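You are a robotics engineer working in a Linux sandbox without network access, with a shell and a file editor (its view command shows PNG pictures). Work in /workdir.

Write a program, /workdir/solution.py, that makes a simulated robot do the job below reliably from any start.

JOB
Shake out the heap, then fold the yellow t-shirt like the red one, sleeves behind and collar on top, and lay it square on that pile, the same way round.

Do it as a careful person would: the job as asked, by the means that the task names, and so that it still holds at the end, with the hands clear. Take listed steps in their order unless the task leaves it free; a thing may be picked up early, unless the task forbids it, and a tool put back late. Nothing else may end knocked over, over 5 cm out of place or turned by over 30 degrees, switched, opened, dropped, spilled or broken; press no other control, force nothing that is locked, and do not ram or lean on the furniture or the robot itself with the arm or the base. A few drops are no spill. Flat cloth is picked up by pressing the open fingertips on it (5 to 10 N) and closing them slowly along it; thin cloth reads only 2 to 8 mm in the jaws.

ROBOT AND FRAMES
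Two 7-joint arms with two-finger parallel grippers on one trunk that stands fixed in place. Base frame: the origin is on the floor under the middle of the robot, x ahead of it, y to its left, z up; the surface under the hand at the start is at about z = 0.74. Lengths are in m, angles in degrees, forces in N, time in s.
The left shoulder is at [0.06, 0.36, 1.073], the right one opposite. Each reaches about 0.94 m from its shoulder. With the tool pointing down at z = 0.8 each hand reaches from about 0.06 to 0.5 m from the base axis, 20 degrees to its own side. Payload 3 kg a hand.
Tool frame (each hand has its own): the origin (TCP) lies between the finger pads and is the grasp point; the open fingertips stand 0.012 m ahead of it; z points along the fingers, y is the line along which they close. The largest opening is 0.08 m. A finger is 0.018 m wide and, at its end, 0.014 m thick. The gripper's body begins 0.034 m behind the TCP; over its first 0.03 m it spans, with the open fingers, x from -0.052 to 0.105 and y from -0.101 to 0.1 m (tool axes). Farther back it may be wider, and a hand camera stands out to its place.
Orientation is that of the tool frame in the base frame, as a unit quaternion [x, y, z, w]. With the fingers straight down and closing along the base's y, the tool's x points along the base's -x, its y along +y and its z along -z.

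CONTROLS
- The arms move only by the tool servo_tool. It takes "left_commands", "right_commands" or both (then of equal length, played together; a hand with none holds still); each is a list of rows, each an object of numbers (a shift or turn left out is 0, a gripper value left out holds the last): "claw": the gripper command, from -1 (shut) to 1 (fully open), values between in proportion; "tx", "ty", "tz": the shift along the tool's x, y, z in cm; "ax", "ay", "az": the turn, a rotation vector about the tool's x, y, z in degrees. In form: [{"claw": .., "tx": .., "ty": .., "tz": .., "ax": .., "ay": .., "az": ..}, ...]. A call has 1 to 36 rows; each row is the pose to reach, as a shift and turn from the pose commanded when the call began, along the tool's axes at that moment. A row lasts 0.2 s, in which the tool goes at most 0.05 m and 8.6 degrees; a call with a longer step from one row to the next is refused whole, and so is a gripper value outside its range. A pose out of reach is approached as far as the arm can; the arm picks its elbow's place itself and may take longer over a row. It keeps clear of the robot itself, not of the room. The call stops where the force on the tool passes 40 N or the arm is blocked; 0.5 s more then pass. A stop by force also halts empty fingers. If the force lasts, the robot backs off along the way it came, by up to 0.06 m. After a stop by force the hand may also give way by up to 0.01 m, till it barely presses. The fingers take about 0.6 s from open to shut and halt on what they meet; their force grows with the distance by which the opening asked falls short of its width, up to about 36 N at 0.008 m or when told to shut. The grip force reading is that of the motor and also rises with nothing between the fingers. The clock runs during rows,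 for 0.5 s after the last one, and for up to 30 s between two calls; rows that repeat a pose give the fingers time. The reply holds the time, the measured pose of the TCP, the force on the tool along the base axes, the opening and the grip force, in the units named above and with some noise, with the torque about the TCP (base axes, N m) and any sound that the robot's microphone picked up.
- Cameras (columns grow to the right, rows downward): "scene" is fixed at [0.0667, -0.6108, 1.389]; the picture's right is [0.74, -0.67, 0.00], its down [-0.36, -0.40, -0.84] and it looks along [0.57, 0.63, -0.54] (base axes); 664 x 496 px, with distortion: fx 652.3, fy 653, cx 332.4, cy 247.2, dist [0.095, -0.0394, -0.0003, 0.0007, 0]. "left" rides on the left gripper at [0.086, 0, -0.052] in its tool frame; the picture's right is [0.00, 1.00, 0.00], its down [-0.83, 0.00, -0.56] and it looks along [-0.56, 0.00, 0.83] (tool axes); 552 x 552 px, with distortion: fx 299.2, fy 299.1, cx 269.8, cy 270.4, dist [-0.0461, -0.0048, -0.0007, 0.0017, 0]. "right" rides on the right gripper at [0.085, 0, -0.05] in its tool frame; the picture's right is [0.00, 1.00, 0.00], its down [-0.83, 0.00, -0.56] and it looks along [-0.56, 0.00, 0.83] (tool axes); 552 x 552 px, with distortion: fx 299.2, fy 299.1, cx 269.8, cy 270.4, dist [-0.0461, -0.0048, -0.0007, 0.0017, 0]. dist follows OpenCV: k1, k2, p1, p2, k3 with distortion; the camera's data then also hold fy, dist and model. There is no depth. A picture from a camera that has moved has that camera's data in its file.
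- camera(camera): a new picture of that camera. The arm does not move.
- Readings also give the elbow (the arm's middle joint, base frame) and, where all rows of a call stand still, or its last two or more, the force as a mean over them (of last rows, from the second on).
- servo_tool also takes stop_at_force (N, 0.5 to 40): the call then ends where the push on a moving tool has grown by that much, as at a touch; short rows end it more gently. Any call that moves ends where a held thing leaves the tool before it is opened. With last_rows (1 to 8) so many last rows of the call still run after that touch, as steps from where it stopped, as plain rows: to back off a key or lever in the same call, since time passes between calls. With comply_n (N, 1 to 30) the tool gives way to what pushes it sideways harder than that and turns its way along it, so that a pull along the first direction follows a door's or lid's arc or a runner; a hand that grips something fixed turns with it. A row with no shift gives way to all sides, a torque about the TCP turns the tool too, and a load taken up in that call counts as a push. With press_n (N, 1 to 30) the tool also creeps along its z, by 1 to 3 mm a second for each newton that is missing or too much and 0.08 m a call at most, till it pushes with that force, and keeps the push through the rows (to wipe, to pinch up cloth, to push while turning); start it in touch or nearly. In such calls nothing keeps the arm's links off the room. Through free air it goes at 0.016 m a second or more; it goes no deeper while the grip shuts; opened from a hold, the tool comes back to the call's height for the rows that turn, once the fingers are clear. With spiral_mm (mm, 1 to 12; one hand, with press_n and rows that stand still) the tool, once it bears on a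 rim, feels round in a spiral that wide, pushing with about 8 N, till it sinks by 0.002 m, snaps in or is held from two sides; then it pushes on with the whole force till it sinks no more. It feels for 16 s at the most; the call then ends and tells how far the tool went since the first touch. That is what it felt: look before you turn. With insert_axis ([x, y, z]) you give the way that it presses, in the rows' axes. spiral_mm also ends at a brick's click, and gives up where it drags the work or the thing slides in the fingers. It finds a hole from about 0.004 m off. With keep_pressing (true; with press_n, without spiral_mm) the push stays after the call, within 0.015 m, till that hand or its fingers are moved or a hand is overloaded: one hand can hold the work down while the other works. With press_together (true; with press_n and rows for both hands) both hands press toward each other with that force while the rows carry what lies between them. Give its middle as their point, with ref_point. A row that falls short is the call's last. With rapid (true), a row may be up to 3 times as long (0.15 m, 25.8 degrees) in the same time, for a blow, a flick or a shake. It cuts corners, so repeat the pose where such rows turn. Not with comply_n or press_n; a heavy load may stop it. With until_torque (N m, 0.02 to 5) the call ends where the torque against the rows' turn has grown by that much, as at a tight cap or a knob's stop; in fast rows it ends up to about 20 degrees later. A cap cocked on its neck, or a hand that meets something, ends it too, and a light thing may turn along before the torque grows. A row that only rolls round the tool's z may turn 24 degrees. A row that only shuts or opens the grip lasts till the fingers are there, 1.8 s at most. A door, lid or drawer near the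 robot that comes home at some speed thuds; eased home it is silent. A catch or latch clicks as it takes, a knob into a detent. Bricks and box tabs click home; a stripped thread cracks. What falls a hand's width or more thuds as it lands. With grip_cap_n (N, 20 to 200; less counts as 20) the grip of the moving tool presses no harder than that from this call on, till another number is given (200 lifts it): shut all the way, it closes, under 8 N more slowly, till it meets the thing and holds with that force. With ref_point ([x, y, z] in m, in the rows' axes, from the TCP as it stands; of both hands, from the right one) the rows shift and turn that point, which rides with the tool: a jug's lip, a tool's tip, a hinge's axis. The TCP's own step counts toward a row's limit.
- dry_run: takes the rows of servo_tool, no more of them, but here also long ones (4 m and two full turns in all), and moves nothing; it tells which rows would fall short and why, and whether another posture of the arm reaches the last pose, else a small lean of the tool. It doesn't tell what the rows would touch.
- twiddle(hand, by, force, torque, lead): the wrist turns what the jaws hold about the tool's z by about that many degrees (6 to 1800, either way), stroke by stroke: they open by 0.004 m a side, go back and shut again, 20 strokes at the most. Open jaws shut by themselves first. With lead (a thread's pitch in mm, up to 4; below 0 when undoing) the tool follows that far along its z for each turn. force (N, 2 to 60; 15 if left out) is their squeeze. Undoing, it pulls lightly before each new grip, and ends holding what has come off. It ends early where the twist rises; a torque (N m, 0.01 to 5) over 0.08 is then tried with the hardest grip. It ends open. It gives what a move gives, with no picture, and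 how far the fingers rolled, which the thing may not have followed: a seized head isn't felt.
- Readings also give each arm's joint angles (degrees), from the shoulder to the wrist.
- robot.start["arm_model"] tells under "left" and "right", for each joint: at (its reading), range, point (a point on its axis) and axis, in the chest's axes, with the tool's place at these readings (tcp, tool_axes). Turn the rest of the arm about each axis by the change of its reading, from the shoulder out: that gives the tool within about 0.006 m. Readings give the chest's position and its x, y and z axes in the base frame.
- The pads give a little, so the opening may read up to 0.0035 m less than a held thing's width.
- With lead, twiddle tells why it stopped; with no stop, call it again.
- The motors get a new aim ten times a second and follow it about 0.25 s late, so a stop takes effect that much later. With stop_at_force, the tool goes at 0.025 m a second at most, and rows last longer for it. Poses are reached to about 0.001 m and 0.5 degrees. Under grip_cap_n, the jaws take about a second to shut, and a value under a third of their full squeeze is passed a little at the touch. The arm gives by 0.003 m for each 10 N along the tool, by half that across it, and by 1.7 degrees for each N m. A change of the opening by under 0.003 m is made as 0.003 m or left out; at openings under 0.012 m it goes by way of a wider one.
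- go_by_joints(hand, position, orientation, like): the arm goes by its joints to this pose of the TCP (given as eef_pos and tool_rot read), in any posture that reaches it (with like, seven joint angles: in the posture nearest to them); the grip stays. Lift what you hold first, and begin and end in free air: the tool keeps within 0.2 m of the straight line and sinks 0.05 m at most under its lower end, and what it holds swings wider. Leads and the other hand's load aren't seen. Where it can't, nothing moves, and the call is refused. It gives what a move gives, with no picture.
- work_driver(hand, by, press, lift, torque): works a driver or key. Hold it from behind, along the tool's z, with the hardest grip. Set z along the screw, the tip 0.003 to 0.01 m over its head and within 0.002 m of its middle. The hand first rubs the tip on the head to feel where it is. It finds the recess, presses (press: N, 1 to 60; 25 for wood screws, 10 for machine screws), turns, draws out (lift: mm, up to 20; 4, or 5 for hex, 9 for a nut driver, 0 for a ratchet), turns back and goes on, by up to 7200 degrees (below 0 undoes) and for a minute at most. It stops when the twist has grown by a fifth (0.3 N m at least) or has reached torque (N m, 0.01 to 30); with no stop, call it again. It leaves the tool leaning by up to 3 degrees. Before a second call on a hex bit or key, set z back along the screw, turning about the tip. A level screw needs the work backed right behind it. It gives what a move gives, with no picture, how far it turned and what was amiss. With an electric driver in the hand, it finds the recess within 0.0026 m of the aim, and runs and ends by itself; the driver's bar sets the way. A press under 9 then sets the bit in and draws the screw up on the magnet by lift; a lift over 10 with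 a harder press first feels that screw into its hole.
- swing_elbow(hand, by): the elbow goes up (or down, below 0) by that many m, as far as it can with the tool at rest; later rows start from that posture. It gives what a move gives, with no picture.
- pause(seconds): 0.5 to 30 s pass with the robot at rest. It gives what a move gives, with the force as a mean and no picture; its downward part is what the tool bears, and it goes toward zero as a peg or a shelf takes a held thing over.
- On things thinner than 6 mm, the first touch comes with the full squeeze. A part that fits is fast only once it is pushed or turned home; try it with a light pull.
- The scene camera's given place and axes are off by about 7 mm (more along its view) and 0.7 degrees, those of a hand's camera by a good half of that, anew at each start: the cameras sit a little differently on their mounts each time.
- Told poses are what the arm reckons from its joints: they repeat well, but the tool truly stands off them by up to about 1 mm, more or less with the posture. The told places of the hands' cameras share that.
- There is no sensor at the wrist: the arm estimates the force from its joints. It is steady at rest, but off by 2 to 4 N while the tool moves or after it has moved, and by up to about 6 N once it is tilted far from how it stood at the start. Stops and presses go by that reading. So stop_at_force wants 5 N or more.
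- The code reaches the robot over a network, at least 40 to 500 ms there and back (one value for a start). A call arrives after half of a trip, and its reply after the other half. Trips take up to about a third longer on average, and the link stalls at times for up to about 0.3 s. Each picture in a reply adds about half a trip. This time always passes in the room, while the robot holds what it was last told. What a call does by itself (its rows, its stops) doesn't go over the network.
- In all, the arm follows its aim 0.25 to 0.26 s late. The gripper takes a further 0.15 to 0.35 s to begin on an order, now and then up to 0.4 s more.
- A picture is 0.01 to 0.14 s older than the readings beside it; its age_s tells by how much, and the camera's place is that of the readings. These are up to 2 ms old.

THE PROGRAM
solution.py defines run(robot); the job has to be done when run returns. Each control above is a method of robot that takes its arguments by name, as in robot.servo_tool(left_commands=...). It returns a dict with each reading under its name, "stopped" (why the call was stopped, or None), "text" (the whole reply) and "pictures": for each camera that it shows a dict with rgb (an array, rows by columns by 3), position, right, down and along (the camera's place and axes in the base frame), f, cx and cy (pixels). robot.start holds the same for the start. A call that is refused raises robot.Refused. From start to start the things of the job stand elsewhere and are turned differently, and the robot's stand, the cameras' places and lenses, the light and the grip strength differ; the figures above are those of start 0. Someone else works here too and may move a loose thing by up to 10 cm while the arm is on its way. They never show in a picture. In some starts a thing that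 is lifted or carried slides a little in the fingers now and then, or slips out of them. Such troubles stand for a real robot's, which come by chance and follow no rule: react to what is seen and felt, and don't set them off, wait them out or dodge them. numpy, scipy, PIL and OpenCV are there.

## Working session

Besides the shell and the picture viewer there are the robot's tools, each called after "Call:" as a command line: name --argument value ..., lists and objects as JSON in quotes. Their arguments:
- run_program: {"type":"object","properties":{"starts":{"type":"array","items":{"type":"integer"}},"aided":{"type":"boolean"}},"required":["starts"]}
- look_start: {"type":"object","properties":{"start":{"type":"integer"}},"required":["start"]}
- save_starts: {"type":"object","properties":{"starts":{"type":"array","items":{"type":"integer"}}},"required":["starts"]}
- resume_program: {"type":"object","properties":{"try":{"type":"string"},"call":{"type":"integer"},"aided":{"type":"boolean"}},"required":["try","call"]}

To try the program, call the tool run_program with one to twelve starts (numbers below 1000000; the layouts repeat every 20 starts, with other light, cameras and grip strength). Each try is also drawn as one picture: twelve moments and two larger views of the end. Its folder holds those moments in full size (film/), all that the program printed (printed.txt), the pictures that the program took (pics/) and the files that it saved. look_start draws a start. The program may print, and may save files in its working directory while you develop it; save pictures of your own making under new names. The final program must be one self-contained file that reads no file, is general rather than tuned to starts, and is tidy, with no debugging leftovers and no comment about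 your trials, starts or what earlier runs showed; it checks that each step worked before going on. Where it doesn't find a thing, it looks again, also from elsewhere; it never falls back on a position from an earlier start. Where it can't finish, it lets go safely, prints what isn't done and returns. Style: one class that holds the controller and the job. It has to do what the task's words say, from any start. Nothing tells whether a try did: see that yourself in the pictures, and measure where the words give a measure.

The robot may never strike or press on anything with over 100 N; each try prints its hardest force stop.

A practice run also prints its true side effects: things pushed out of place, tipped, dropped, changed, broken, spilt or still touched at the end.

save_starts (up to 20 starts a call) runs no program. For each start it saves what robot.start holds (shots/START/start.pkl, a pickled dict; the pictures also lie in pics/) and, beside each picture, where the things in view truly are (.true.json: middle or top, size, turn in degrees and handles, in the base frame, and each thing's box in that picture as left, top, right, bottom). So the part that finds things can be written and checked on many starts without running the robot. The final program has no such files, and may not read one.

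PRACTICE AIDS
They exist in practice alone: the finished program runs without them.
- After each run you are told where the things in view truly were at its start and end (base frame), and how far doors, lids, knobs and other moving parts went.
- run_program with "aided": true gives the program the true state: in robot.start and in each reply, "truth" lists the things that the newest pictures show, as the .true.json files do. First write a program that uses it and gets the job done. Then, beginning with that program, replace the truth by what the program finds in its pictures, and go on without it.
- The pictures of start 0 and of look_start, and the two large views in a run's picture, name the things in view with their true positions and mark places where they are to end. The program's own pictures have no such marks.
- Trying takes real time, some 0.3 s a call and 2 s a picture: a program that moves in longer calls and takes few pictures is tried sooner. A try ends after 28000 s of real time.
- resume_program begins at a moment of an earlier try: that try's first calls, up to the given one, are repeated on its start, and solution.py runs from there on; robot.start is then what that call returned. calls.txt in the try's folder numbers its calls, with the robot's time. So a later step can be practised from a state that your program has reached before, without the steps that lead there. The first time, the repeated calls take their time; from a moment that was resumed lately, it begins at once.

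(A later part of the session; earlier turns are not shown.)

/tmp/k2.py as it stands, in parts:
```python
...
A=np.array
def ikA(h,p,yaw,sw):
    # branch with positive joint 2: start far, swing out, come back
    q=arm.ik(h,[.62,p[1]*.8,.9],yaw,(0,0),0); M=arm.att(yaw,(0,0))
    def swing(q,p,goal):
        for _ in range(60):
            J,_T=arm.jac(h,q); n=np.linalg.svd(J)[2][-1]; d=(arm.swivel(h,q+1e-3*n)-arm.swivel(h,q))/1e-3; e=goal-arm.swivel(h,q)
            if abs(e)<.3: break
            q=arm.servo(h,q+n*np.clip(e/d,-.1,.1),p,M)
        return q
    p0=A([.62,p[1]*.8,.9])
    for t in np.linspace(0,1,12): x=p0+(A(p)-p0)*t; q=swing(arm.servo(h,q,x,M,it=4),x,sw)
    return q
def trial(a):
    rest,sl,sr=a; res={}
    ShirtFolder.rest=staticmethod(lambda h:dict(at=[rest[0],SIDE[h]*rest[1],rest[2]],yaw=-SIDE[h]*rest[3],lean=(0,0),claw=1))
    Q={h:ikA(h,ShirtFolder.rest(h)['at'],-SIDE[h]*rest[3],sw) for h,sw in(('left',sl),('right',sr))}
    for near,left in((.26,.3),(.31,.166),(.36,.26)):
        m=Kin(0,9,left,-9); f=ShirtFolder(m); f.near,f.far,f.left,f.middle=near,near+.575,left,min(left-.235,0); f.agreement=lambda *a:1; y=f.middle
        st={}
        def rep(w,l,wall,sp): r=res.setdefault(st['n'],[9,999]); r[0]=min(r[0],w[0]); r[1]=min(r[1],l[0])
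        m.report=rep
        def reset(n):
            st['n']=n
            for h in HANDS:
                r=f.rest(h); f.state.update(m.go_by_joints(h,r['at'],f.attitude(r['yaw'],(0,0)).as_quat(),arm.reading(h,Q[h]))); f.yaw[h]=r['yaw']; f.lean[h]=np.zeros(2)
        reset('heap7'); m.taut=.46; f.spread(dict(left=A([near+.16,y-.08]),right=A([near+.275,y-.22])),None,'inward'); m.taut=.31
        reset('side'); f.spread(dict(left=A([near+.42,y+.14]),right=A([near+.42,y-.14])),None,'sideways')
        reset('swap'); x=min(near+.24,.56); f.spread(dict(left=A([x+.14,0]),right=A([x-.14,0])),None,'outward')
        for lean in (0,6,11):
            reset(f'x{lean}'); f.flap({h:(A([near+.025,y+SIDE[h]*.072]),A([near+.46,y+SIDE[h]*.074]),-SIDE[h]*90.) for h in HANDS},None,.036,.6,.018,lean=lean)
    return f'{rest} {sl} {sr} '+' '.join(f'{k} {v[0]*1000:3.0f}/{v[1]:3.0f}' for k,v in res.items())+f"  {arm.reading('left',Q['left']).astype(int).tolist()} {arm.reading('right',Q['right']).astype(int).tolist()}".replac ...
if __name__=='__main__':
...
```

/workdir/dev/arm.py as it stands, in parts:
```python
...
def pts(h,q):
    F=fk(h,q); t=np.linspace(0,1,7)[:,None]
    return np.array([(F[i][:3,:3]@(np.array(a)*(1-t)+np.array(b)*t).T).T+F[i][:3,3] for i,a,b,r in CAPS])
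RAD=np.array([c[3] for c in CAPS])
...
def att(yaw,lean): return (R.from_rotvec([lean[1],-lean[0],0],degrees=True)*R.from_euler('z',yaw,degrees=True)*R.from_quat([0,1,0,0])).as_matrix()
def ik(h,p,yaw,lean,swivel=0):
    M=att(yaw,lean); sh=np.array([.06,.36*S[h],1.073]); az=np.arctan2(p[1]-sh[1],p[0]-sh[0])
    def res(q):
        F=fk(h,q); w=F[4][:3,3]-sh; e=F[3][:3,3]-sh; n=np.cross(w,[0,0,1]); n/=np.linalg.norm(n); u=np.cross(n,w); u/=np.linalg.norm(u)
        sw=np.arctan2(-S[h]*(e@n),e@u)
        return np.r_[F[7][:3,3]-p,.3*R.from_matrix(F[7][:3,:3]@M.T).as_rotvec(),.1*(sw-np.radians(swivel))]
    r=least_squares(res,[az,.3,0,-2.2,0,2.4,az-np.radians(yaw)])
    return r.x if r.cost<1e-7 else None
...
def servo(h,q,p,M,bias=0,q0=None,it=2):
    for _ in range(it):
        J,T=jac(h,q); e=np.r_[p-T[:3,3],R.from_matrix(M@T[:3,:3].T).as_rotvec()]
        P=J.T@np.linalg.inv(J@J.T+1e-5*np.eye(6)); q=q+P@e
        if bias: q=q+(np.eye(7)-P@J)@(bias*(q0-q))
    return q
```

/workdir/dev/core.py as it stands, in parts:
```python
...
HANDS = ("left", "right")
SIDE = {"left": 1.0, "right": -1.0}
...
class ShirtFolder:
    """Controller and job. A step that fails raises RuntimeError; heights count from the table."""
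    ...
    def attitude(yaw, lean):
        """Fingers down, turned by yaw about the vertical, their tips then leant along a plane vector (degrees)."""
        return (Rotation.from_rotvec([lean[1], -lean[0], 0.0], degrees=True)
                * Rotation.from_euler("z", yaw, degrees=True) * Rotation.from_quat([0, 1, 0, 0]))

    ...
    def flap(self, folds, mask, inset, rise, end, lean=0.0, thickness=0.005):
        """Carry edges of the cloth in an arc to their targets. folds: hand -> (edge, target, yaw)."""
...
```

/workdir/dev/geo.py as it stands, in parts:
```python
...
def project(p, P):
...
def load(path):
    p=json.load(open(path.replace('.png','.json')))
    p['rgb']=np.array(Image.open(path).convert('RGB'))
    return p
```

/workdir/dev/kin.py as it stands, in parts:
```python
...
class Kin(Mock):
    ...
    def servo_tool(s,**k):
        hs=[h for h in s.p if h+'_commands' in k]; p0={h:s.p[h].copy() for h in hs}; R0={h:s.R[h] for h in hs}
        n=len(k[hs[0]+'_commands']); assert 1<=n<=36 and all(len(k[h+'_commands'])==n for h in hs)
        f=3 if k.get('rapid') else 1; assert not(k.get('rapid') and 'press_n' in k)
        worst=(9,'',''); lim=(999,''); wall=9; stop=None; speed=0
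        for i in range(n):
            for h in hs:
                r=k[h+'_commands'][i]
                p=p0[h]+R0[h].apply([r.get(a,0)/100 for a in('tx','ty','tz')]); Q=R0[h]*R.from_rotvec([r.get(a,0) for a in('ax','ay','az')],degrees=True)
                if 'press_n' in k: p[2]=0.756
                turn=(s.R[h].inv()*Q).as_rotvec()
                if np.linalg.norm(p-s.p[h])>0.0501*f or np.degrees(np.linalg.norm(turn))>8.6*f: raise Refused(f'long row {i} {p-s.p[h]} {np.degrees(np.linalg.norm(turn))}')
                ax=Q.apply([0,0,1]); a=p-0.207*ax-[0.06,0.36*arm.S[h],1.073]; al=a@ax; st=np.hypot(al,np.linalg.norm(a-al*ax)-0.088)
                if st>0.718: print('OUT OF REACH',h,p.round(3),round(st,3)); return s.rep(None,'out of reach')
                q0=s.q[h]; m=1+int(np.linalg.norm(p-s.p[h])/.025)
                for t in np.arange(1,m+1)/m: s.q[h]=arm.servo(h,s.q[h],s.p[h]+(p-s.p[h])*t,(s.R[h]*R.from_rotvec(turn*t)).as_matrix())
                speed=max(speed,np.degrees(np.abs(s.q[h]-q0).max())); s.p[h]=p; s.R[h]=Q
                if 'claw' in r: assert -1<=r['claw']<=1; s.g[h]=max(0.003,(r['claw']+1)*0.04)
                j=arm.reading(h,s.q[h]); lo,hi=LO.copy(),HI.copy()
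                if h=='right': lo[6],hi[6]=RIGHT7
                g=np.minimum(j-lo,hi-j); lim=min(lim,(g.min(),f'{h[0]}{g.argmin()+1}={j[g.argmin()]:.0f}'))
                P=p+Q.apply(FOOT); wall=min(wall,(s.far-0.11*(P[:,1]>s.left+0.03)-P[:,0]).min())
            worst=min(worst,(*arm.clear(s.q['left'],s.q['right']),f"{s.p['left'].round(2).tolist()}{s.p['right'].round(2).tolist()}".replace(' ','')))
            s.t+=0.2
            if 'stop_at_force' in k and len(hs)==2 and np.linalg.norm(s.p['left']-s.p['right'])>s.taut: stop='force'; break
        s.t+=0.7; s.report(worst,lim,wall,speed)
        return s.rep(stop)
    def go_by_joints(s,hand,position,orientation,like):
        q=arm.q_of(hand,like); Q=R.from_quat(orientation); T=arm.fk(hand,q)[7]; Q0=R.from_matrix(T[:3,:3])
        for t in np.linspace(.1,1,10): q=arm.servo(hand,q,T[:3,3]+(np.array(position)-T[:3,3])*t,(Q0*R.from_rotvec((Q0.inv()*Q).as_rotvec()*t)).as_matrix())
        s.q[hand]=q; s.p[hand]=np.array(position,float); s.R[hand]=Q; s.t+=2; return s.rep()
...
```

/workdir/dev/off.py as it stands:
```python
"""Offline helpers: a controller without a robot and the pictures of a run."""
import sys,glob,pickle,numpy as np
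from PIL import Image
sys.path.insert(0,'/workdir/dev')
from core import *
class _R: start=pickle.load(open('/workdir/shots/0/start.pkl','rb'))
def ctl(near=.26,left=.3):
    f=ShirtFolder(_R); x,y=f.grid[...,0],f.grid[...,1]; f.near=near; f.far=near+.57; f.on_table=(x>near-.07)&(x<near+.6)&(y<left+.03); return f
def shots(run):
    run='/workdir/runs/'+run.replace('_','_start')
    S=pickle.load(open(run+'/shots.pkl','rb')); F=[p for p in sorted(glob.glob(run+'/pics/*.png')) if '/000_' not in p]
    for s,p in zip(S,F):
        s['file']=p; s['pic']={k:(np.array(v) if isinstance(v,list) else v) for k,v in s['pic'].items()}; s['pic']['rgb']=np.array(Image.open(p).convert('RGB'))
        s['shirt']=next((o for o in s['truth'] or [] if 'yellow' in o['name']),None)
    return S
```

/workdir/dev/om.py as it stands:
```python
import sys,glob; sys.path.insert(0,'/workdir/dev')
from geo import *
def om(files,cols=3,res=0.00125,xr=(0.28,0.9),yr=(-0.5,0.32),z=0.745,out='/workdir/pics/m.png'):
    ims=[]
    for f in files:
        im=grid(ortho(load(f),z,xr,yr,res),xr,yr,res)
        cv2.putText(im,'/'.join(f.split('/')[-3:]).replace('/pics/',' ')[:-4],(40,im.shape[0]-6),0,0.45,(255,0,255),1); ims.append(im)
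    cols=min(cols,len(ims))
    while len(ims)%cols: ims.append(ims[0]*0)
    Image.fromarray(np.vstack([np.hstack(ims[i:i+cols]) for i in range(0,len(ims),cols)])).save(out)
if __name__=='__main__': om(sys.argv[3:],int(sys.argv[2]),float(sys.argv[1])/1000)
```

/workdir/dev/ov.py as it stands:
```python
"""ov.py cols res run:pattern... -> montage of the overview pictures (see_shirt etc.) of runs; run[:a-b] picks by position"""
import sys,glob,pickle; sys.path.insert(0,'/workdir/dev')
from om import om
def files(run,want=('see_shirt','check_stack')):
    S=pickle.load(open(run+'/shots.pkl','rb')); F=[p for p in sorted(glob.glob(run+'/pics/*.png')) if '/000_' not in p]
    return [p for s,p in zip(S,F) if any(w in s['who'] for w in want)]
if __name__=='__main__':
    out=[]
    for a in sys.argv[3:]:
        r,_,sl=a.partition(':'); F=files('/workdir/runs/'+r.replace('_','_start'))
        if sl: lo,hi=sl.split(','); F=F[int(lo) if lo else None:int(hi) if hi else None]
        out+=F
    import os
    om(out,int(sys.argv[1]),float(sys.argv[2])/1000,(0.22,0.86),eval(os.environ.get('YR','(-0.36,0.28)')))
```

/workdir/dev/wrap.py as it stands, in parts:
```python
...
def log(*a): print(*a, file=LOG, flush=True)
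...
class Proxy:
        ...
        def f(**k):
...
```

```bash
cd /workdir; sed -i 's/J=\[(r,sl,sr).*/J=[(r,sl,sr) for r in((.5,.24,.97,90),(.56,.22,.97,90),(.44,.2,.95,90)) for sl,sr in((0,0),(0,20),(0,35),(15,20),(15,35),(25,25),(30,35),(30,45),(45,45))]/' /tmp/k2.py; time OMP_NUM_THREADS=1 python3 /tmp/k2.py
```

```text
(0.5, 0.24, 0.97, 90) 0 0 heap7 -33/  4 side -48/ 22 swap  70/  6 x0  39/  7 x6  44/  5 x11 -33/  5  [16,-7,-1,143,0,44,-75] [16,-7,-1,143,0,44,-75]
(0.5, 0.24, 0.97, 90) 0 20 heap7  30/  4 side -96/ 18 swap  70/  3 x0 -11/  7 x6   5/  5 x11  79/  5  [16,-7,-1,143,0,44,-75] [-94,21,109,142,-26,48,-55]
(0.5, 0.24, 0.97, 90) 0 35 heap7  47/  4 side  35/ 15 swap  69/  8 x0  48/  8 x6  76/  5 x11  79/  5  [16,-7,-1,143,0,44,-75] [-85,34,102,141,-42,56,-44]
(0.5, 0.24, 0.97, 90) 15 20 heap7  30/  3 side -96/  0 swap -22/  2 x0 -42/  2 x6 -46/  6 x11  85/  5  [-101,16,116,143,-20,46,-60] [-94,21,109,142,-26,48,-55]
(0.5, 0.24, 0.97, 90) 15 35 heap7  47/  3 side  35/  0 swap -38/  2 x0  41/  2 x6  69/  6 x11 100/  5  [-101,16,116,143,-20,46,-60] [-85,34,102,141,-42,56,-44]
(0.5, 0.24, 0.97, 90) 25 25 heap7  37/  5 side  22/  1 swap 127/  4 x0 -40/  1 x6  76/  7 x11 100/  6  [-90,25,106,142,-32,50,-51] [-90,25,106,142,-32,50,-51]
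(0.5, 0.24, 0.97, 90) 30 35 heap7  47/  8 side  35/  3 swap 128/  6 x0  45/  3 x6  76/  7 x11 100/  6  [-87,30,103,141,-37,53,-47] [-85,34,102,141,-42,56,-44]
(0.5, 0.24, 0.97, 90) 30 45 heap7  54/  8 side  45/  3 swap 128/  6 x0  48/  3 x6  76/  7 x11 100/  6  [-87,30,103,141,-37,53,-47] [-82,44,100,139,-51,62,-38]
(0.5, 0.24, 0.97, 90) 45 45 heap7  54/  9 side  45/ 11 swap 131/  8 x0  48/ 11 x6  76/  9 x11 100/  8  [-82,44,100,139,-51,62,-38] [-82,44,100,139,-51,62,-38]
(0.56, 0.22, 0.97, 90) 0 0 heap7 -32/  4 side -48/ 22 swap  72/  5 x0  38/  7 x6  44/  5 x11 -33/  5  [17,3,-1,131,0,46,-74] [17,3,-1,131,0,46,-74]
(0.56, 0.22, 0.97, 90) 0 20 heap7  36/  4 side  21/ 18 swap  72/  8 x0   6/-11 x6  76/  5 x11  79/  5  [17,3,-1,131,0,46,-74] [-65,20,82,130,-26,50,-56]
(0.56, 0.22, 0.97, 90) 0 35 heap7  48/  4 side  38/ 14 swap  72/  8 x0  48/  8 x6  76/  5 x11  79/  5  [17,3,-1,131,0,46,-74] [-67,34,87,129,-42,57,-45]
(0.56, 0.22, 0.97, 90) 15 20 heap7  36/  5 side  21/  0 swap 126/  4 x0 -39/-11 x6  57/  6 x11 100/  5  [-63,15,79,131,-20,48,-60] [-65,20,82,130,-26,50,-56]
(0.56, 0.22, 0.97, 90) 15 35 heap7  48/  8 side  38/  0 swap 126/  4 x0  40/  7 x6  72/  6 x11 100/  5  [-63,15,79,131,-20,48,-60] [-67,34,87,129,-42,57,-45]
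(0.56, 0.22, 0.97, 90) 25 25 heap7  40/  6 side  27/  3 swap 128/  6 x0 -40/  9 x6  76/  7 x11 100/  6  [-66,24,84,130,-31,52,-52] [-66,24,84,130,-31,52,-52]
(0.56, 0.22, 0.97, 90) 30 35 heap7  48/  8 side  38/  5 swap 129/  7 x0  48/ 10 x6  76/  7 x11 100/  6  [-67,29,86,129,-37,55,-48] [-67,34,87,129,-42,57,-45]
(0.56, 0.22, 0.97, 90) 30 45 heap7  54/  8 side  46/  5 swap 129/  2 x0  48/ 10 x6  76/  7 x11 100/  6  [-67,29,86,129,-37,55,-48] [-67,44,89,128,-50,63,-40]
(0.56, 0.22, 0.97, 90) 45 45 heap7  54/  9 side  46/ 11 swap 131/  2 x0  48/ 12 x6  76/  9 x11 100/  8  [-67,44,89,128,-50,63,-40] [-67,44,89,128,-50,63,-40]
(0.44, 0.2, 0.95, 90) 0 0 heap7 -35/  4 side -52/ 22 swap  65/  6 x0  36/  7 x6  32/  5 x11 -33/  5  [23,-12,0,152,0,40,-67] [23,-12,0,152,0,40,-67]
(0.44, 0.2, 0.95, 90) 0 20 heap7  25/  4 side   5/ 18 swap  65/  1 x0 -13/  6 x6   6/  5 x11  80/  5  [23,-12,0,152,0,40,-67] [-99,22,120,151,-28,44,-46]
(0.44, 0.2, 0.95, 90) 0 35 heap7  48/  4 side  35/ 14 swap  62/  8 x0  48/  8 x6  76/  5 x11  80/  5  [23,-12,0,152,0,40,-67] [-87,36,107,149,-45,53,-35]
(0.44, 0.2, 0.95, 90) 15 20 heap7  25/  4 side   5/ -1 swap -11/  1 x0 -36/ -1 x6 -45/  6 x11  80/  5  [-107,19,128,151,-22,42,-51] [-99,22,120,151,-28,44,-46]
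(0.44, 0.2, 0.95, 90) 15 35 heap7  48/  5 side  35/ -1 swap -32/  1 x0  43/ -1 x6  70/  6 x11  92/  5  [-107,19,128,151,-22,42,-51] [-87,36,107,149,-45,53,-35]
(0.44, 0.2, 0.95, 90) 25 25 heap7  36/  5 side  -2/  0 swap 126/  3 x0 -40/  5 x6  76/  7 x11 100/  6  [-94,27,114,150,-34,47,-42] [-94,27,114,150,-34,47,-42]
(0.44, 0.2, 0.95, 90) 30 35 heap7  48/  8 side  35/  3 swap 127/  5 x0  48/  0 x6  76/  7 x11 100/  6  [-90,31,110,150,-40,49,-38] [-87,36,107,149,-45,53,-35]
(0.44, 0.2, 0.95, 90) 30 45 heap7  55/  9 side  45/  3 swap 127/  5 x0  48/  0 x6  76/  7 x11 100/  6  [-90,31,110,150,-40,49,-38] [-82,45,104,148,-53,59,-29]
(0.44, 0.2, 0.95, 90) 45 45 heap7  55/  9 side  45/ 11 swap 131/  9 x0  48/ 12 x6  76/  9 x11 100/  8  [-82,45,104,148,-53,59,-29] [-82,45,104,148,-53,59,-29]
real	1m7.869s
user	1m52.871s
sys	0m7.520s
```

```bash
cd /workdir; python3 - <<'E'
import re
s=open('dev/kin.py').read()
s=s.replace("wall=min(wall,(s.far-0.11*(P[:,1]>s.left+0.03)-P[:,0]).min())","wall=min(wall,(s.far-0.11*(P[:,1]>s.left+0.03)-P[:,0]).min())\n                P=arm.pts(h,s.q[h])[:7]; r=arm.RAD[:7,None]; wall=min(wall,(np.minimum(s.far-P[...,0],np.hypot(np.maximum(s.far-.11-P[...,0],0),np.maximum(s.left+.04-P[...,1],0)))-r).min())")
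open('dev/kin.py','w').write(s)
s=open('/tmp/k2.py').read()
s=s.replace("r=res.setdefault(st['n'],[9,999]); r[0]=min(r[0],w[0]); r[1]=min(r[1],l[0])","r=res.setdefault(st['n'],[9,(999,'')]); r[0]=min(r[0],w[0]); r[1]=min(r[1],l)")
s=s.replace("{v[1]:3.0f}","{v[1][1]}").replace("for lean in (0,6,11)","for lean in (0,5,9)")
s=s.replace("((.26,.3),(.31,.166),(.36,.26))","((.255,.3),(.28,.2),(.31,.166),(.33,.3),(.36,.26))")
s=re.sub(r"J=\[\(r,sl,sr\).*","J=[(r,sl,sr) for r in((.5,.24,.97,90),) for sl in(-10,0,8) for sr in (40,50)]",s)
s=s.replace("    q=arm.ik(h,[.62,p[1]*.8,.9],yaw,(0,0),0);","    if sw<12: return arm.servo(h,arm.ik(h,p,yaw,(0,0),0)+0,A(p),arm.att(yaw,(0,0))) if sw==0 else arm.ik(h,p,yaw,(0,0),sw)\n    q=arm.ik(h,[.62,p[1]*.8,.9],yaw,(0,0),0);")
open('/tmp/k2.py','w').write(s)
E
time OMP_NUM_THREADS=1 python3 /tmp/k2.py
```

```text
(0.5, 0.24, 0.97, 90) -10 40 heap7  51/l4=170 side  40/r2=86 swap 123/r4=166 x0  43/l3=163 x5  68/l3=170 x9  90/l4=166  [-38,-12,54,143,14,45,-85] [-83,39,101,140,-47,59,-41]
(0.5, 0.24, 0.97, 90) -10 50 heap7  57/l4=170 side  47/r2=89 swap 123/r3=158 x0  47/l3=163 x5  71/l3=170 x9  90/l4=166  [-38,-12,54,143,14,45,-85] [-81,49,100,139,-54,66,-36]
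(0.5, 0.24, 0.97, 90) 0 40 heap7  51/l4=170 side  40/r2=86 swap  69/l4=166 x0  48/l4=167 x5  71/l4=169 x9  90/l4=169  [15,-7,0,143,0,44,-75] [-83,39,101,140,-47,59,-41]
(0.5, 0.24, 0.97, 90) 0 50 heap7  57/l4=170 side  47/r2=89 swap  71/r3=158 x0  48/l4=167 x5  71/l4=169 x9  90/l4=169  [15,-7,0,143,0,44,-75] [-81,49,100,139,-54,66,-36]
(0.5, 0.24, 0.97, 90) 8 40 heap7  51/l4=170 side  40/r2=86 swap -18/l4=166 x0  44/l4=167 x5  69/l4=169 x9  81/l4=170  [63,-10,-48,143,-11,45,-67] [-83,39,101,140,-47,59,-41]
(0.5, 0.24, 0.97, 90) 8 50 heap7  57/l4=170 side  47/r2=89 swap   5/r3=158 x0  48/l4=167 x5  71/l4=169 x9  81/l4=170  [63,-10,-48,143,-11,45,-67] [-81,49,100,139,-54,66,-36]
real	0m24.005s
user	0m42.681s
sys	0m2.599s
```

```bash
cd /workdir; cat > /tmp/k3.py <<'E'
import sys; sys.path.insert(0,'/workdir/dev')
from kin import *
from core import *
A=np.array
UP=[15,-7,0,143,0,44,-75]; OUT=[-82,44,100,139,-51,62,-38]
for near,left in((.255,.3),(.31,.166),(.36,.26)):
  for side,pl,pr in((1,UP,OUT),(1,UP,UP),(-1,UP,OUT)):
    m=Kin(0,near+.575,left,0.3); f=ShirtFolder(m); f.near,f.far,f.left,f.middle=near,near+.575,left,min(left-.235,0); f.agreement=lambda *a:1; y=f.middle
    m.camera=lambda camera:dict(pictures={camera:None})
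    for h,like in zip(HANDS,(pl,pr)):
        f.state.update(m.go_by_joints(h,[.5,SIDE[h]*.24,.97],f.attitude(-SIDE[h]*90,(0,0)).as_quat(),like)); f.yaw[h]=-SIDE[h]*90; f.lean[h]=np.zeros(2)
    print('--',near,left,side,pr[0])
    hem=(A([near+.41,y+side*.158]),A([near+.41,y+side*.03]),0.); sl=(A([near+.135,y+side*.235]),A([near+.125,y-side*.04]),0.)
    f.flap(dict(left=hem,right=sl) if side>0 else dict(left=sl,right=hem),None,.03,.85,.012)
E
python3 /tmp/k3.py
```

```text
-- 0.255 0.3 1 -82
pinch/flap                       clear 0.022 elbow-l7    at [0.71,0.13,0.92][0.34,0.24,0.92] lim 33 r7=86 wall 0.065 dq 29 sw -3 31
pinch/flap                       clear 0.048 fore1-l7    at [0.67,0.13,0.76][0.39,0.21,0.76] lim 32 r7=87 wall 0.097 dq 2 sw -3 31
flap                             clear 0.001 fore1-l7    at [0.66,0.11,0.79][0.39,0.15,0.84] lim 33 r7=86 wall 0.105 dq 5 sw -2 20
let_go/flap                      clear 0.107 fore1-l7    at [0.66,0.02,0.89][0.38,-0.05,0.89] lim 27 r4=147 wall 0.113 dq 16 sw -2 9
-- 0.255 0.3 1 15
pinch/flap                       clear 0.022 elbow-l7    at [0.71,0.13,0.92][0.34,0.24,0.92] lim 31 r4=143 wall 0.065 dq 31 sw -3 9
pinch/flap                       clear 0.048 fore1-l7    at [0.67,0.13,0.76][0.39,0.21,0.76] lim 49 r7=70 wall 0.097 dq 2 sw -3 9
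flap                             clear 0.001 fore1-l7    at [0.66,0.11,0.79][0.39,0.15,0.84] lim 34 r4=140 wall 0.105 dq 5 sw -2 4
let_go/flap                      clear 0.107 fore1-l7    at [0.66,0.02,0.89][0.38,-0.05,0.89] lim 26 r4=148 wall 0.113 dq 7 sw -2 1
-- 0.255 0.3 -1 -82
pinch/flap                       clear 0.019 bulge-bulge at [0.39,-0.22,0.82][0.66,-0.15,0.82] lim 31 l4=143 wall 0.065 dq 31 sw 9 34
pinch/flap                       clear 0.019 bulge-bulge at [0.39,-0.22,0.76][0.66,-0.15,0.76] lim 42 r2=57 wall 0.112 dq 2 sw 9 35
flap                             clear 0.020 l7-fore2    at [0.39,-0.19,0.8][0.66,-0.12,0.77] lim 34 l4=140 wall 0.113 dq 5 sw 4 36
let_go/flap                      clear 0.089 l7-bulge    at [0.38,0.05,0.89][0.66,-0.02,0.89] lim 26 l4=148 wall 0.113 dq 7 sw 1 36
-- 0.31 0.166 1 -82
pinch/flap                       clear -0.020 fore1-l7    at [0.77,0.06,0.92][0.4,0.17,0.92] lim 35 r4=139 wall 0.019 dq 25 sw -4 31
pinch/flap                       clear 0.011 fore1-l7    at [0.72,0.06,0.76][0.44,0.14,0.76] lim 37 r7=82 wall 0.062 dq 2 sw -4 30
flap                             clear -0.021 fore1-l7    at [0.72,0.05,0.78][0.44,0.1,0.82] lim 36 r4=138 wall 0.063 dq 5 sw -4 20
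let_go/flap                      clear 0.104 fore1-l7    at [0.72,-0.01,0.77][0.44,-0.08,0.77] lim 27 r4=147 wall 0.089 dq 16 sw -4 9
-- 0.31 0.166 1 15
pinch/flap                       clear -0.020 fore1-l7    at [0.77,0.06,0.92][0.4,0.17,0.92] lim 32 r4=142 wall 0.019 dq 29 sw -4 7
pinch/flap                       clear 0.011 fore1-l7    at [0.72,0.06,0.76][0.44,0.14,0.76] lim 42 l2=57 wall 0.062 dq 2 sw -4 7
flap                             clear -0.021 fore1-l7    at [0.72,0.05,0.78][0.44,0.1,0.82] lim 33 r4=141 wall 0.063 dq 5 sw -4 3
let_go/flap                      clear 0.104 fore1-l7    at [0.72,-0.01,0.77][0.44,-0.08,0.77] lim 26 r4=148 wall 0.089 dq 7 sw -4 1
-- 0.31 0.166 -1 -82
pinch/flap                       clear -0.001 l7-fore2    at [0.44,-0.29,0.82][0.72,-0.21,0.82] lim 33 l4=141 wall 0.065 dq 26 sw 8 36
pinch/flap                       clear 0.010 l7-fore2    at [0.44,-0.29,0.76][0.72,-0.21,0.76] lim 35 l2=64 wall 0.112 dq 2 sw 8 37
flap                             clear -0.010 l7-fore2    at [0.44,-0.26,0.8][0.72,-0.19,0.77] lim 36 r2=63 wall 0.113 dq 7 sw 4 38
let_go/flap                      clear 0.081 l7-bulge    at [0.44,-0.02,0.89][0.72,-0.09,0.89] lim 35 r2=64 wall 0.113 dq 6 sw 3 38
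-- 0.36 0.26 1 -82
pinch/flap                       clear -0.055 fore1-l7    at [0.82,0.13,0.92][0.45,0.24,0.92] lim 35 r2=64 wall 0.049 dq 29 sw -6 35
pinch/flap                       clear -0.006 fore1-l7    at [0.77,0.13,0.76][0.49,0.21,0.76] lim 33 r2=66 wall 0.084 dq 2 sw -6 35
flap                             clear -0.053 fore1-l7    at [0.77,0.11,0.79][0.49,0.15,0.84] lim 33 l2=66 wall 0.089 dq 6 sw -6 26
let_go/flap                      clear 0.072 fore1-l7    at [0.77,0.06,0.77][0.49,-0.01,0.77] lim 29 l2=70 wall 0.113 dq 6 sw -6 21
-- 0.36 0.26 1 15
pinch/flap                       clear -0.067 elbow-bulge at [0.82,0.13,0.92][0.45,0.24,0.92] lim 35 r4=139 wall 0.049 dq 29 sw -6 6
pinch/flap                       clear -0.006 fore1-l7    at [0.77,0.13,0.76][0.49,0.21,0.76] lim 38 l2=61 wall 0.084 dq 2 sw -6 6
flap                             clear -0.053 fore1-l7    at [0.77,0.11,0.79][0.49,0.15,0.84] lim 33 l2=66 wall 0.089 dq 6 sw -6 3
let_go/flap                      clear 0.072 fore1-l7    at [0.77,0.06,0.77][0.49,-0.01,0.77] lim 29 l2=70 wall 0.113 dq 6 sw -6 2
-- 0.36 0.26 -1 -82
pinch/flap                       clear -0.024 l7-fore2    at [0.49,-0.22,0.82][0.77,-0.15,0.82] lim 31 r2=68 wall 0.066 dq 29 sw 6 39
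pinch/flap                       clear -0.015 l7-fore2    at [0.49,-0.21,0.76][0.77,-0.13,0.76] lim 28 r2=71 wall 0.112 dq 2 sw 6 40
flap                             clear -0.033 l7-fore2    at [0.49,-0.19,0.8][0.77,-0.12,0.77] lim 25 r2=74 wall 0.113 dq 6 sw 3 41
let_go/flap                      clear 0.075 l7-bulge    at [0.49,0.05,0.78][0.77,-0.02,0.78] lim 22 r2=77 wall 0.113 dq 6 sw 2 42
```

```bash
cd /workdir; YR='(-0.3,0.18)' python3 dev/ov.py 4 1.25 020_27:-4, 020_37:-4,; grep -A70 '= lay_flat' runs/020_start27/log.txt | grep -v 'CAM\|look/\|agreement' | cut -c1-190 | tail -22
```

```text
66 let_go/flap/fold_sides t=149.2 r=1533 L[0.743,-0.05,0.882] F[0.8,-0.6,-2.7] g30.5 
67 pinch/flap/fold_sides t=152.3 r=1547 L[0.4,0.44,1.101] F[-0.6,0.0,-3.5] g79.9 R[0.74,-0.224,0.771] F[-0.1,-0.6,0.7] g35.0 
69 pinch/flap/fold_sides t=156.4 r=1602 R[0.742,-0.209,0.754] F[0.7,-5.3,8.8] g2.4 
70 flap/fold_sides t=158.6 r=1647 R[0.74,-0.147,0.764] F[0.1,-1.9,0.9] g2.4 
71 let_go/flap/fold_sides t=161.0 r=1684 R[0.74,-0.107,0.884] F[-0.4,-0.2,-0.6] g30.5 
76 pinch/flap/fold_sides t=167.4 r=1704 L[0.44,0.111,0.77] F[-0.7,0.2,-2.8] g35.3 R[0.399,-0.44,1.101] F[1.4,-0.9,-0.7] g79.7 
78 pinch/flap/fold_sides t=171.6 r=1770 L[0.441,0.096,0.756] F[-2.0,5.7,8.4] g4.6 
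79 flap/fold_sides t=174.7 r=1813 L[0.441,-0.038,0.765] F[-0.7,-0.7,-0.6] g4.6 
80 let_go/flap/fold_sides t=177.0 r=1844 L[0.441,-0.078,0.885] F[-1.2,0.1,-3.1] g29.5 
81 pinch/flap/fold_sides t=179.8 r=1850 L[0.4,0.44,1.1] F[-1.1,-0.1,-2.6] g79.7 R[0.46,-0.291,0.772] F[-0.6,0.4,-0.3] g34.8 
83 pinch/flap/fold_sides t=183.9 r=1897 R[0.46,-0.276,0.755] F[-0.4,-3.2,7.7] g2.4 
84 flap/fold_sides t=187.2 r=1946 R[0.443,-0.066,0.765] F[0.3,-0.1,0.8] g2.4 
85 let_go/flap/fold_sides t=189.7 r=1985 R[0.44,-0.026,0.884] F[0.2,-0.5,-1.4] g30.5 
  = fold_sides  None
  = oblong  {centre=[0.561,-0.062] heading=0.175 length=0.443 widths=[0.206,0.206,0.208,0.208,0.208,0.208,0.21,0.21,0.21,0.21,0.21,0.208,0.202,0.2,0.194]}
90 pinch/flap/fold_across t=196.7 r=2003 L[0.37,0.009,0.774] F[-1.1,-0.1,-2.2] g40.6 R[0.371,-0.136,0.772] F[0.1,-0.4,-1.2] g41.0 
92 pinch/flap/fold_across t=200.8 r=2060 L[0.388,0.004,0.758] F[-0.8,-0.3,2.7] g2.4 R[0.388,-0.132,0.757] F[-2.6,-0.1,7.5] g2.6 
93 flap/fold_across t=204.8 r=2100 L[0.769,0.014,0.768] F[-0.5,-0.5,-1.4] g2.4 R[0.77,-0.135,0.769] F[0.3,0.1,-0.5] g2.6 
94 let_go/flap/fold_across t=207.3 r=2118 L[0.786,0.014,0.889] F[-0.4,0.3,-2.8] g30.2 R[0.787,-0.134,0.89] F[0.1,-0.7,-0.5] g29.5 
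  = oblong  {centre=[0.694,-0.064] heading=-3.922 length=0.223 widths=[0.235,0.233,0.233,0.233,0.235,0.239,0.241,0.239,0.241,0.241,0.241,0.239,0.237,0.233,0.231]}
  ! fold_across the fold is not as wide as the pile
97  t=213.4 r=2129 L[0.401,0.44,1.1] F[0.0,1.3,-3.6] g79.9 R[0.4,-0.44,1.101] F[-0.1,-0.6,0.1] g79.7 
```

View /workdir/pics/m.png

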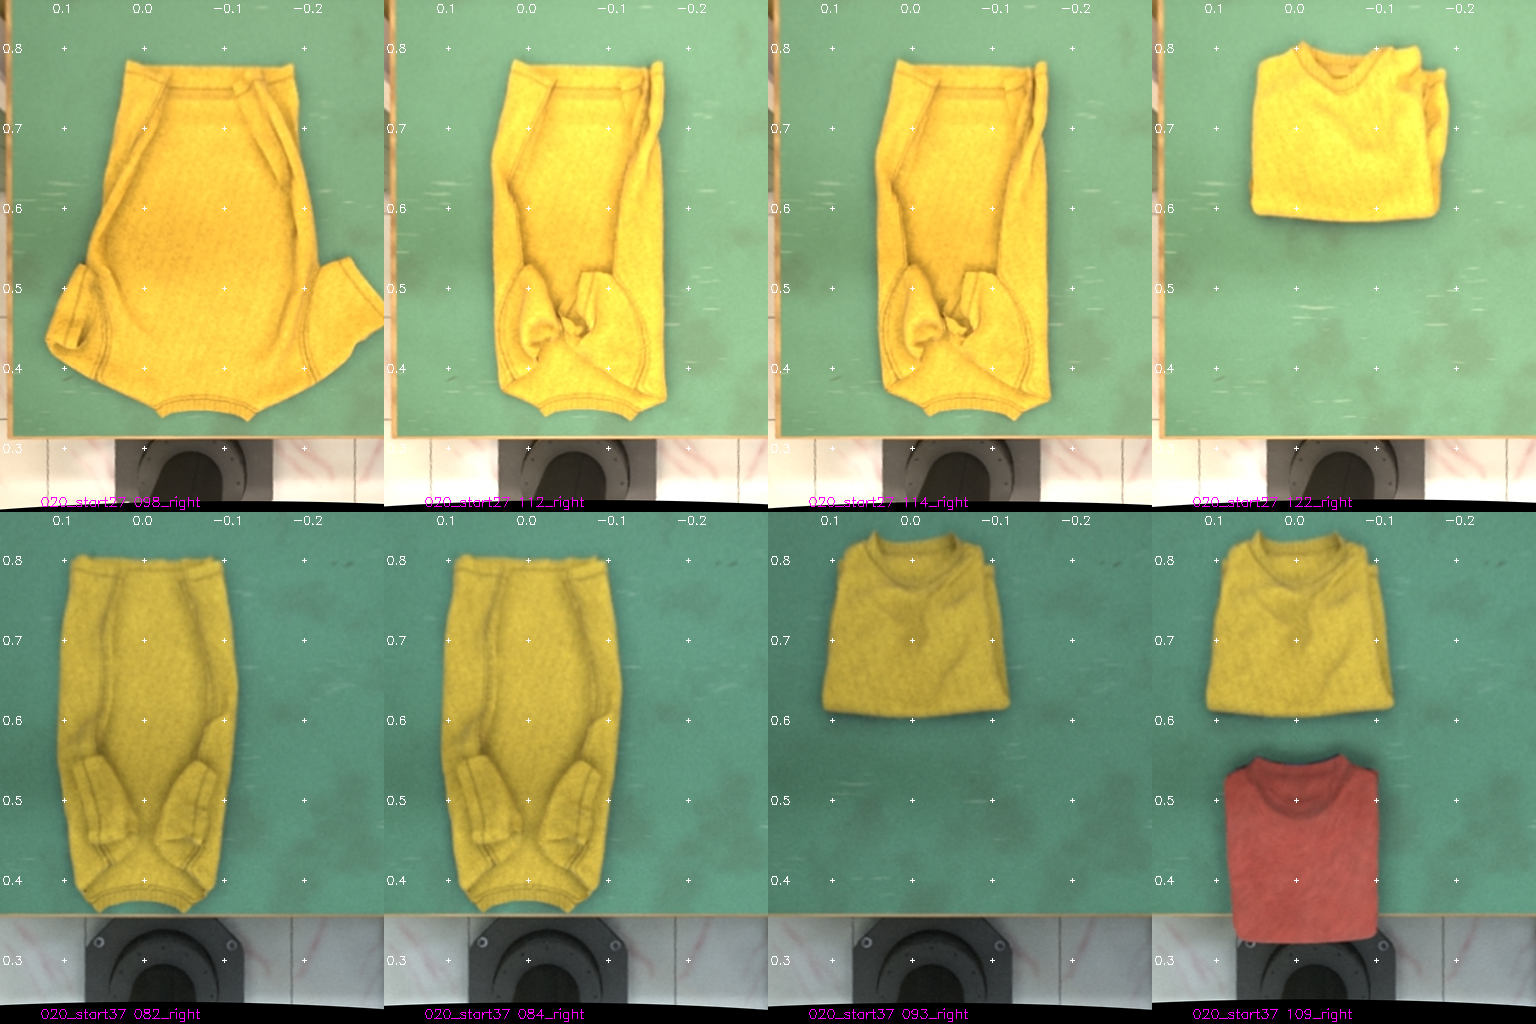

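```bash
cd /workdir; cat > /tmp/d.py <<'E'
import sys,re; sys.path.insert(0,'/workdir/dev')
from off import *
import geo
ims=[]
for st in (27,35,39,23):
    s=shots(f'020_{st}')[0]; near,far,left=eval(re.search(r'survey  (.*)',open(f'/workdir/runs/020_start{st}/log.txt').read())[1])
    im=cv2.resize(s['pic']['rgb'],None,fx=2,fy=2,interpolation=cv2.INTER_CUBIC)
    def line(a,b,c):
        u,v=geo.project(s['pic'],np.linspace(a,b,30))
        for x,y in zip(u,v): cv2.circle(im,(int(2*x+.5),int(2*y+.5)),1,c,-1)
    for dx,dy,c in((-.11,.04,(255,0,0)),(0.005,.04,(0,0,255))): line((far+dx,left+dy,0),(far+dx,left+dy,1.1),c)
    line((far-.11,left+.04,0),(far-.11,left+.9,0),(255,0,0))
    ims.append(im[380:1000,700:])
Image.fromarray(np.hstack(ims)).save('/workdir/pics/m.png')
E
python3 /tmp/d.py
```

```text
(no output)
```

View /workdir/pics/m.png

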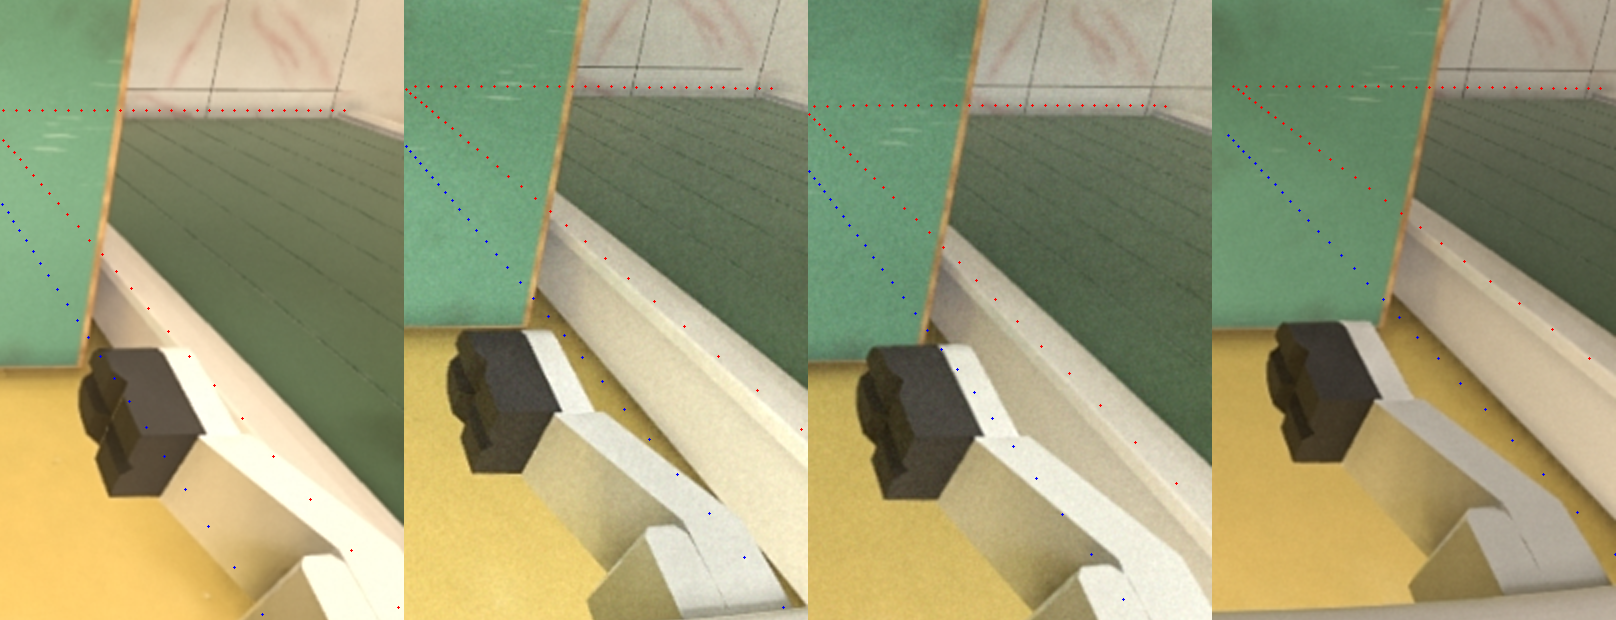

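```bash
cd /workdir; python3 - <<'E'
import pickle
S=pickle.load(open('runs/020_start37/shots.pkl','rb'))
for o in S[-1]['truth']: print(o)
E
cat runs/020_start37/printed.txt | tail -12 | cut -c1-600; grep -v 'CAM' runs/020_start37/log.txt | tail -22 | cut -c1-200
```

```text
{'name': 'yellow t-shirt', 'centre': [0.707, 0.001, 0.752], 'corners': [[0.62, -0.116, 0.757], [0.797, -0.098, 0.744], [0.801, 0.096, 0.742], [0.615, 0.11, 0.75]], 'top_z': 0.774, 'own_corners': [[0.793, 0.034, 0.75], [0.785, -0.049, 0.749], [0.71, -0.034, 0.745], [0.674, 0.051, 0.755]], 'lies_open': 0.31, 'neck': [0.827, 0.0, 0.743]}
{'name': 'folded blue t-shirt', 'centre': [0.457, -0.005, 0.75], 'size': [0.189, 0.229, 0.021], 'yaw': -89.0, 'tilt': 0, 'foot_top_z': [0.738, 0.762]}
{'name': 'folded red t-shirt', 'centre': [0.446, -0.008, 0.771], 'size': [0.189, 0.229, 0.021], 'yaw': -89.0, 'tilt': 0, 'foot_top_z': [0.761, 0.782]}
Not done: a move was cut short
74 look/see_pile/slide_pile t=165.2 r=1664 L[0.4,0.44,1.1] F[1.7,0.7,0.2] g79.9 R[0.51,-0.474,1.099] F[0.7,0.4,0.0] g79.9 
  = oblong  {centre=[0.509,-0.474] heading=0.521 length=0.207 widths=[0.162,0.164,0.164,0.164,0.166,0.168,0.168,0.168,0.168,0.168,0.168,0.168,0.168,0.17,0.17]}
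76 push_pile/slide_pile/fetch_pile t=168.1 r=1669 R[0.51,-0.606,0.83] F[-0.3,-1.3,0.2] g79.9 
  = agreement [right,red] 0.995
78 push_pile/slide_pile/fetch_pile t=170.9 r=1673 R[0.51,-0.589,0.755] F[1.1,0.2,-1.5] g79.9 
79 push_pile/slide_pile/fetch_pile t=178.9 r=1692 R[0.442,-0.122,0.756] F[-0.1,-2.0,-0.1] g79.9 
80 push_pile/slide_pile/fetch_pile t=180.2 r=1695 R[0.438,-0.108,0.756] F[0.9,-1.1,0.5] g79.9 
81 push_pile/slide_pile/fetch_pile t=182.1 r=1698 R[0.438,-0.14,0.906] F[0.9,0.2,-0.5] g79.9 
82 look/see_pile/slide_pile t=184.5 r=1702 L[0.4,0.44,1.1] F[1.4,-0.2,0.9] g79.9 R[0.439,0.002,1.1] F[1.0,-0.6,0.3] g79.9 
  = oblong  {centre=[0.438,-0.009] heading=1.500 length=0.206 widths=[0.162,0.162,0.162,0.164,0.164,0.166,0.166,0.166,0.166,0.166,0.168,0.17,0.168,0.168,0.17]}
  = fetch_pile  None
84 look/see_shirt/stack t=187.0 r=1707 L[0.4,0.44,1.1] F[1.1,-0.9,0.1] g79.9 R[0.57,-0.041,1.23] F[0.7,0.1,-0.2] g79.9 
  = oblong  {centre=[0.717,-0.003] heading=-0.344 length=0.222 widths=[0.224,0.22,0.218,0.214,0.214,0.212,0.21,0.208,0.206,0.202,0.198,0.196,0.192,0.19,0.188]}
86 pinch/stack t=190.7 r=1721 L[0.616,0.07,0.777] F[0.9,-0.4,0.0] g36.3 R[0.615,-0.072,0.777] F[0.8,1.2,0.0] g35.9 
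  = agreement [left,yellow] 0.944
88 pinch/stack t=195.2 r=1818 L[0.631,0.067,0.762] F[-4.1,1.5,7.4] g8.9 R[0.631,-0.068,0.759] F[-3.6,-1.2,8.5] g3.3 
  = oblong  {centre=[0.442,-0.01] heading=1.855 length=0.212 widths=[0.162,0.164,0.164,0.164,0.166,0.166,0.168,0.168,0.168,0.168,0.168,0.17,0.17,0.17,0.172]}
89 stack t=196.2 r=1843 L[0.631,0.067,0.763] F[-1.4,0.3,4.2] g8.5 R[0.63,-0.068,0.76] F[-1.5,0.5,1.7] g3.3 STOP stopped in row 1 (left hand): the arm was blocked (forearm on the other arm); the comman
  ! stack a move was cut short
90 put_down t=199.4 r=1895 L[0.632,0.067,0.819] F[-0.2,-0.7,-0.7] g8.5 R[0.631,-0.069,0.819] F[-1.1,0.4,1.3] g3.3 
91 let_go/put_down t=202.1 r=1924 L[0.631,0.067,0.938] F[1.3,-1.3,0.0] g34.4 R[0.631,-0.068,0.94] F[-0.9,-0.8,0.6] g34.0 
92  t=204.6 r=1930 L[0.401,0.44,1.099] F[0.5,0.2,0.3] g79.9 R[0.402,-0.441,1.099] F[-0.7,2.5,1.0] g79.5 
```

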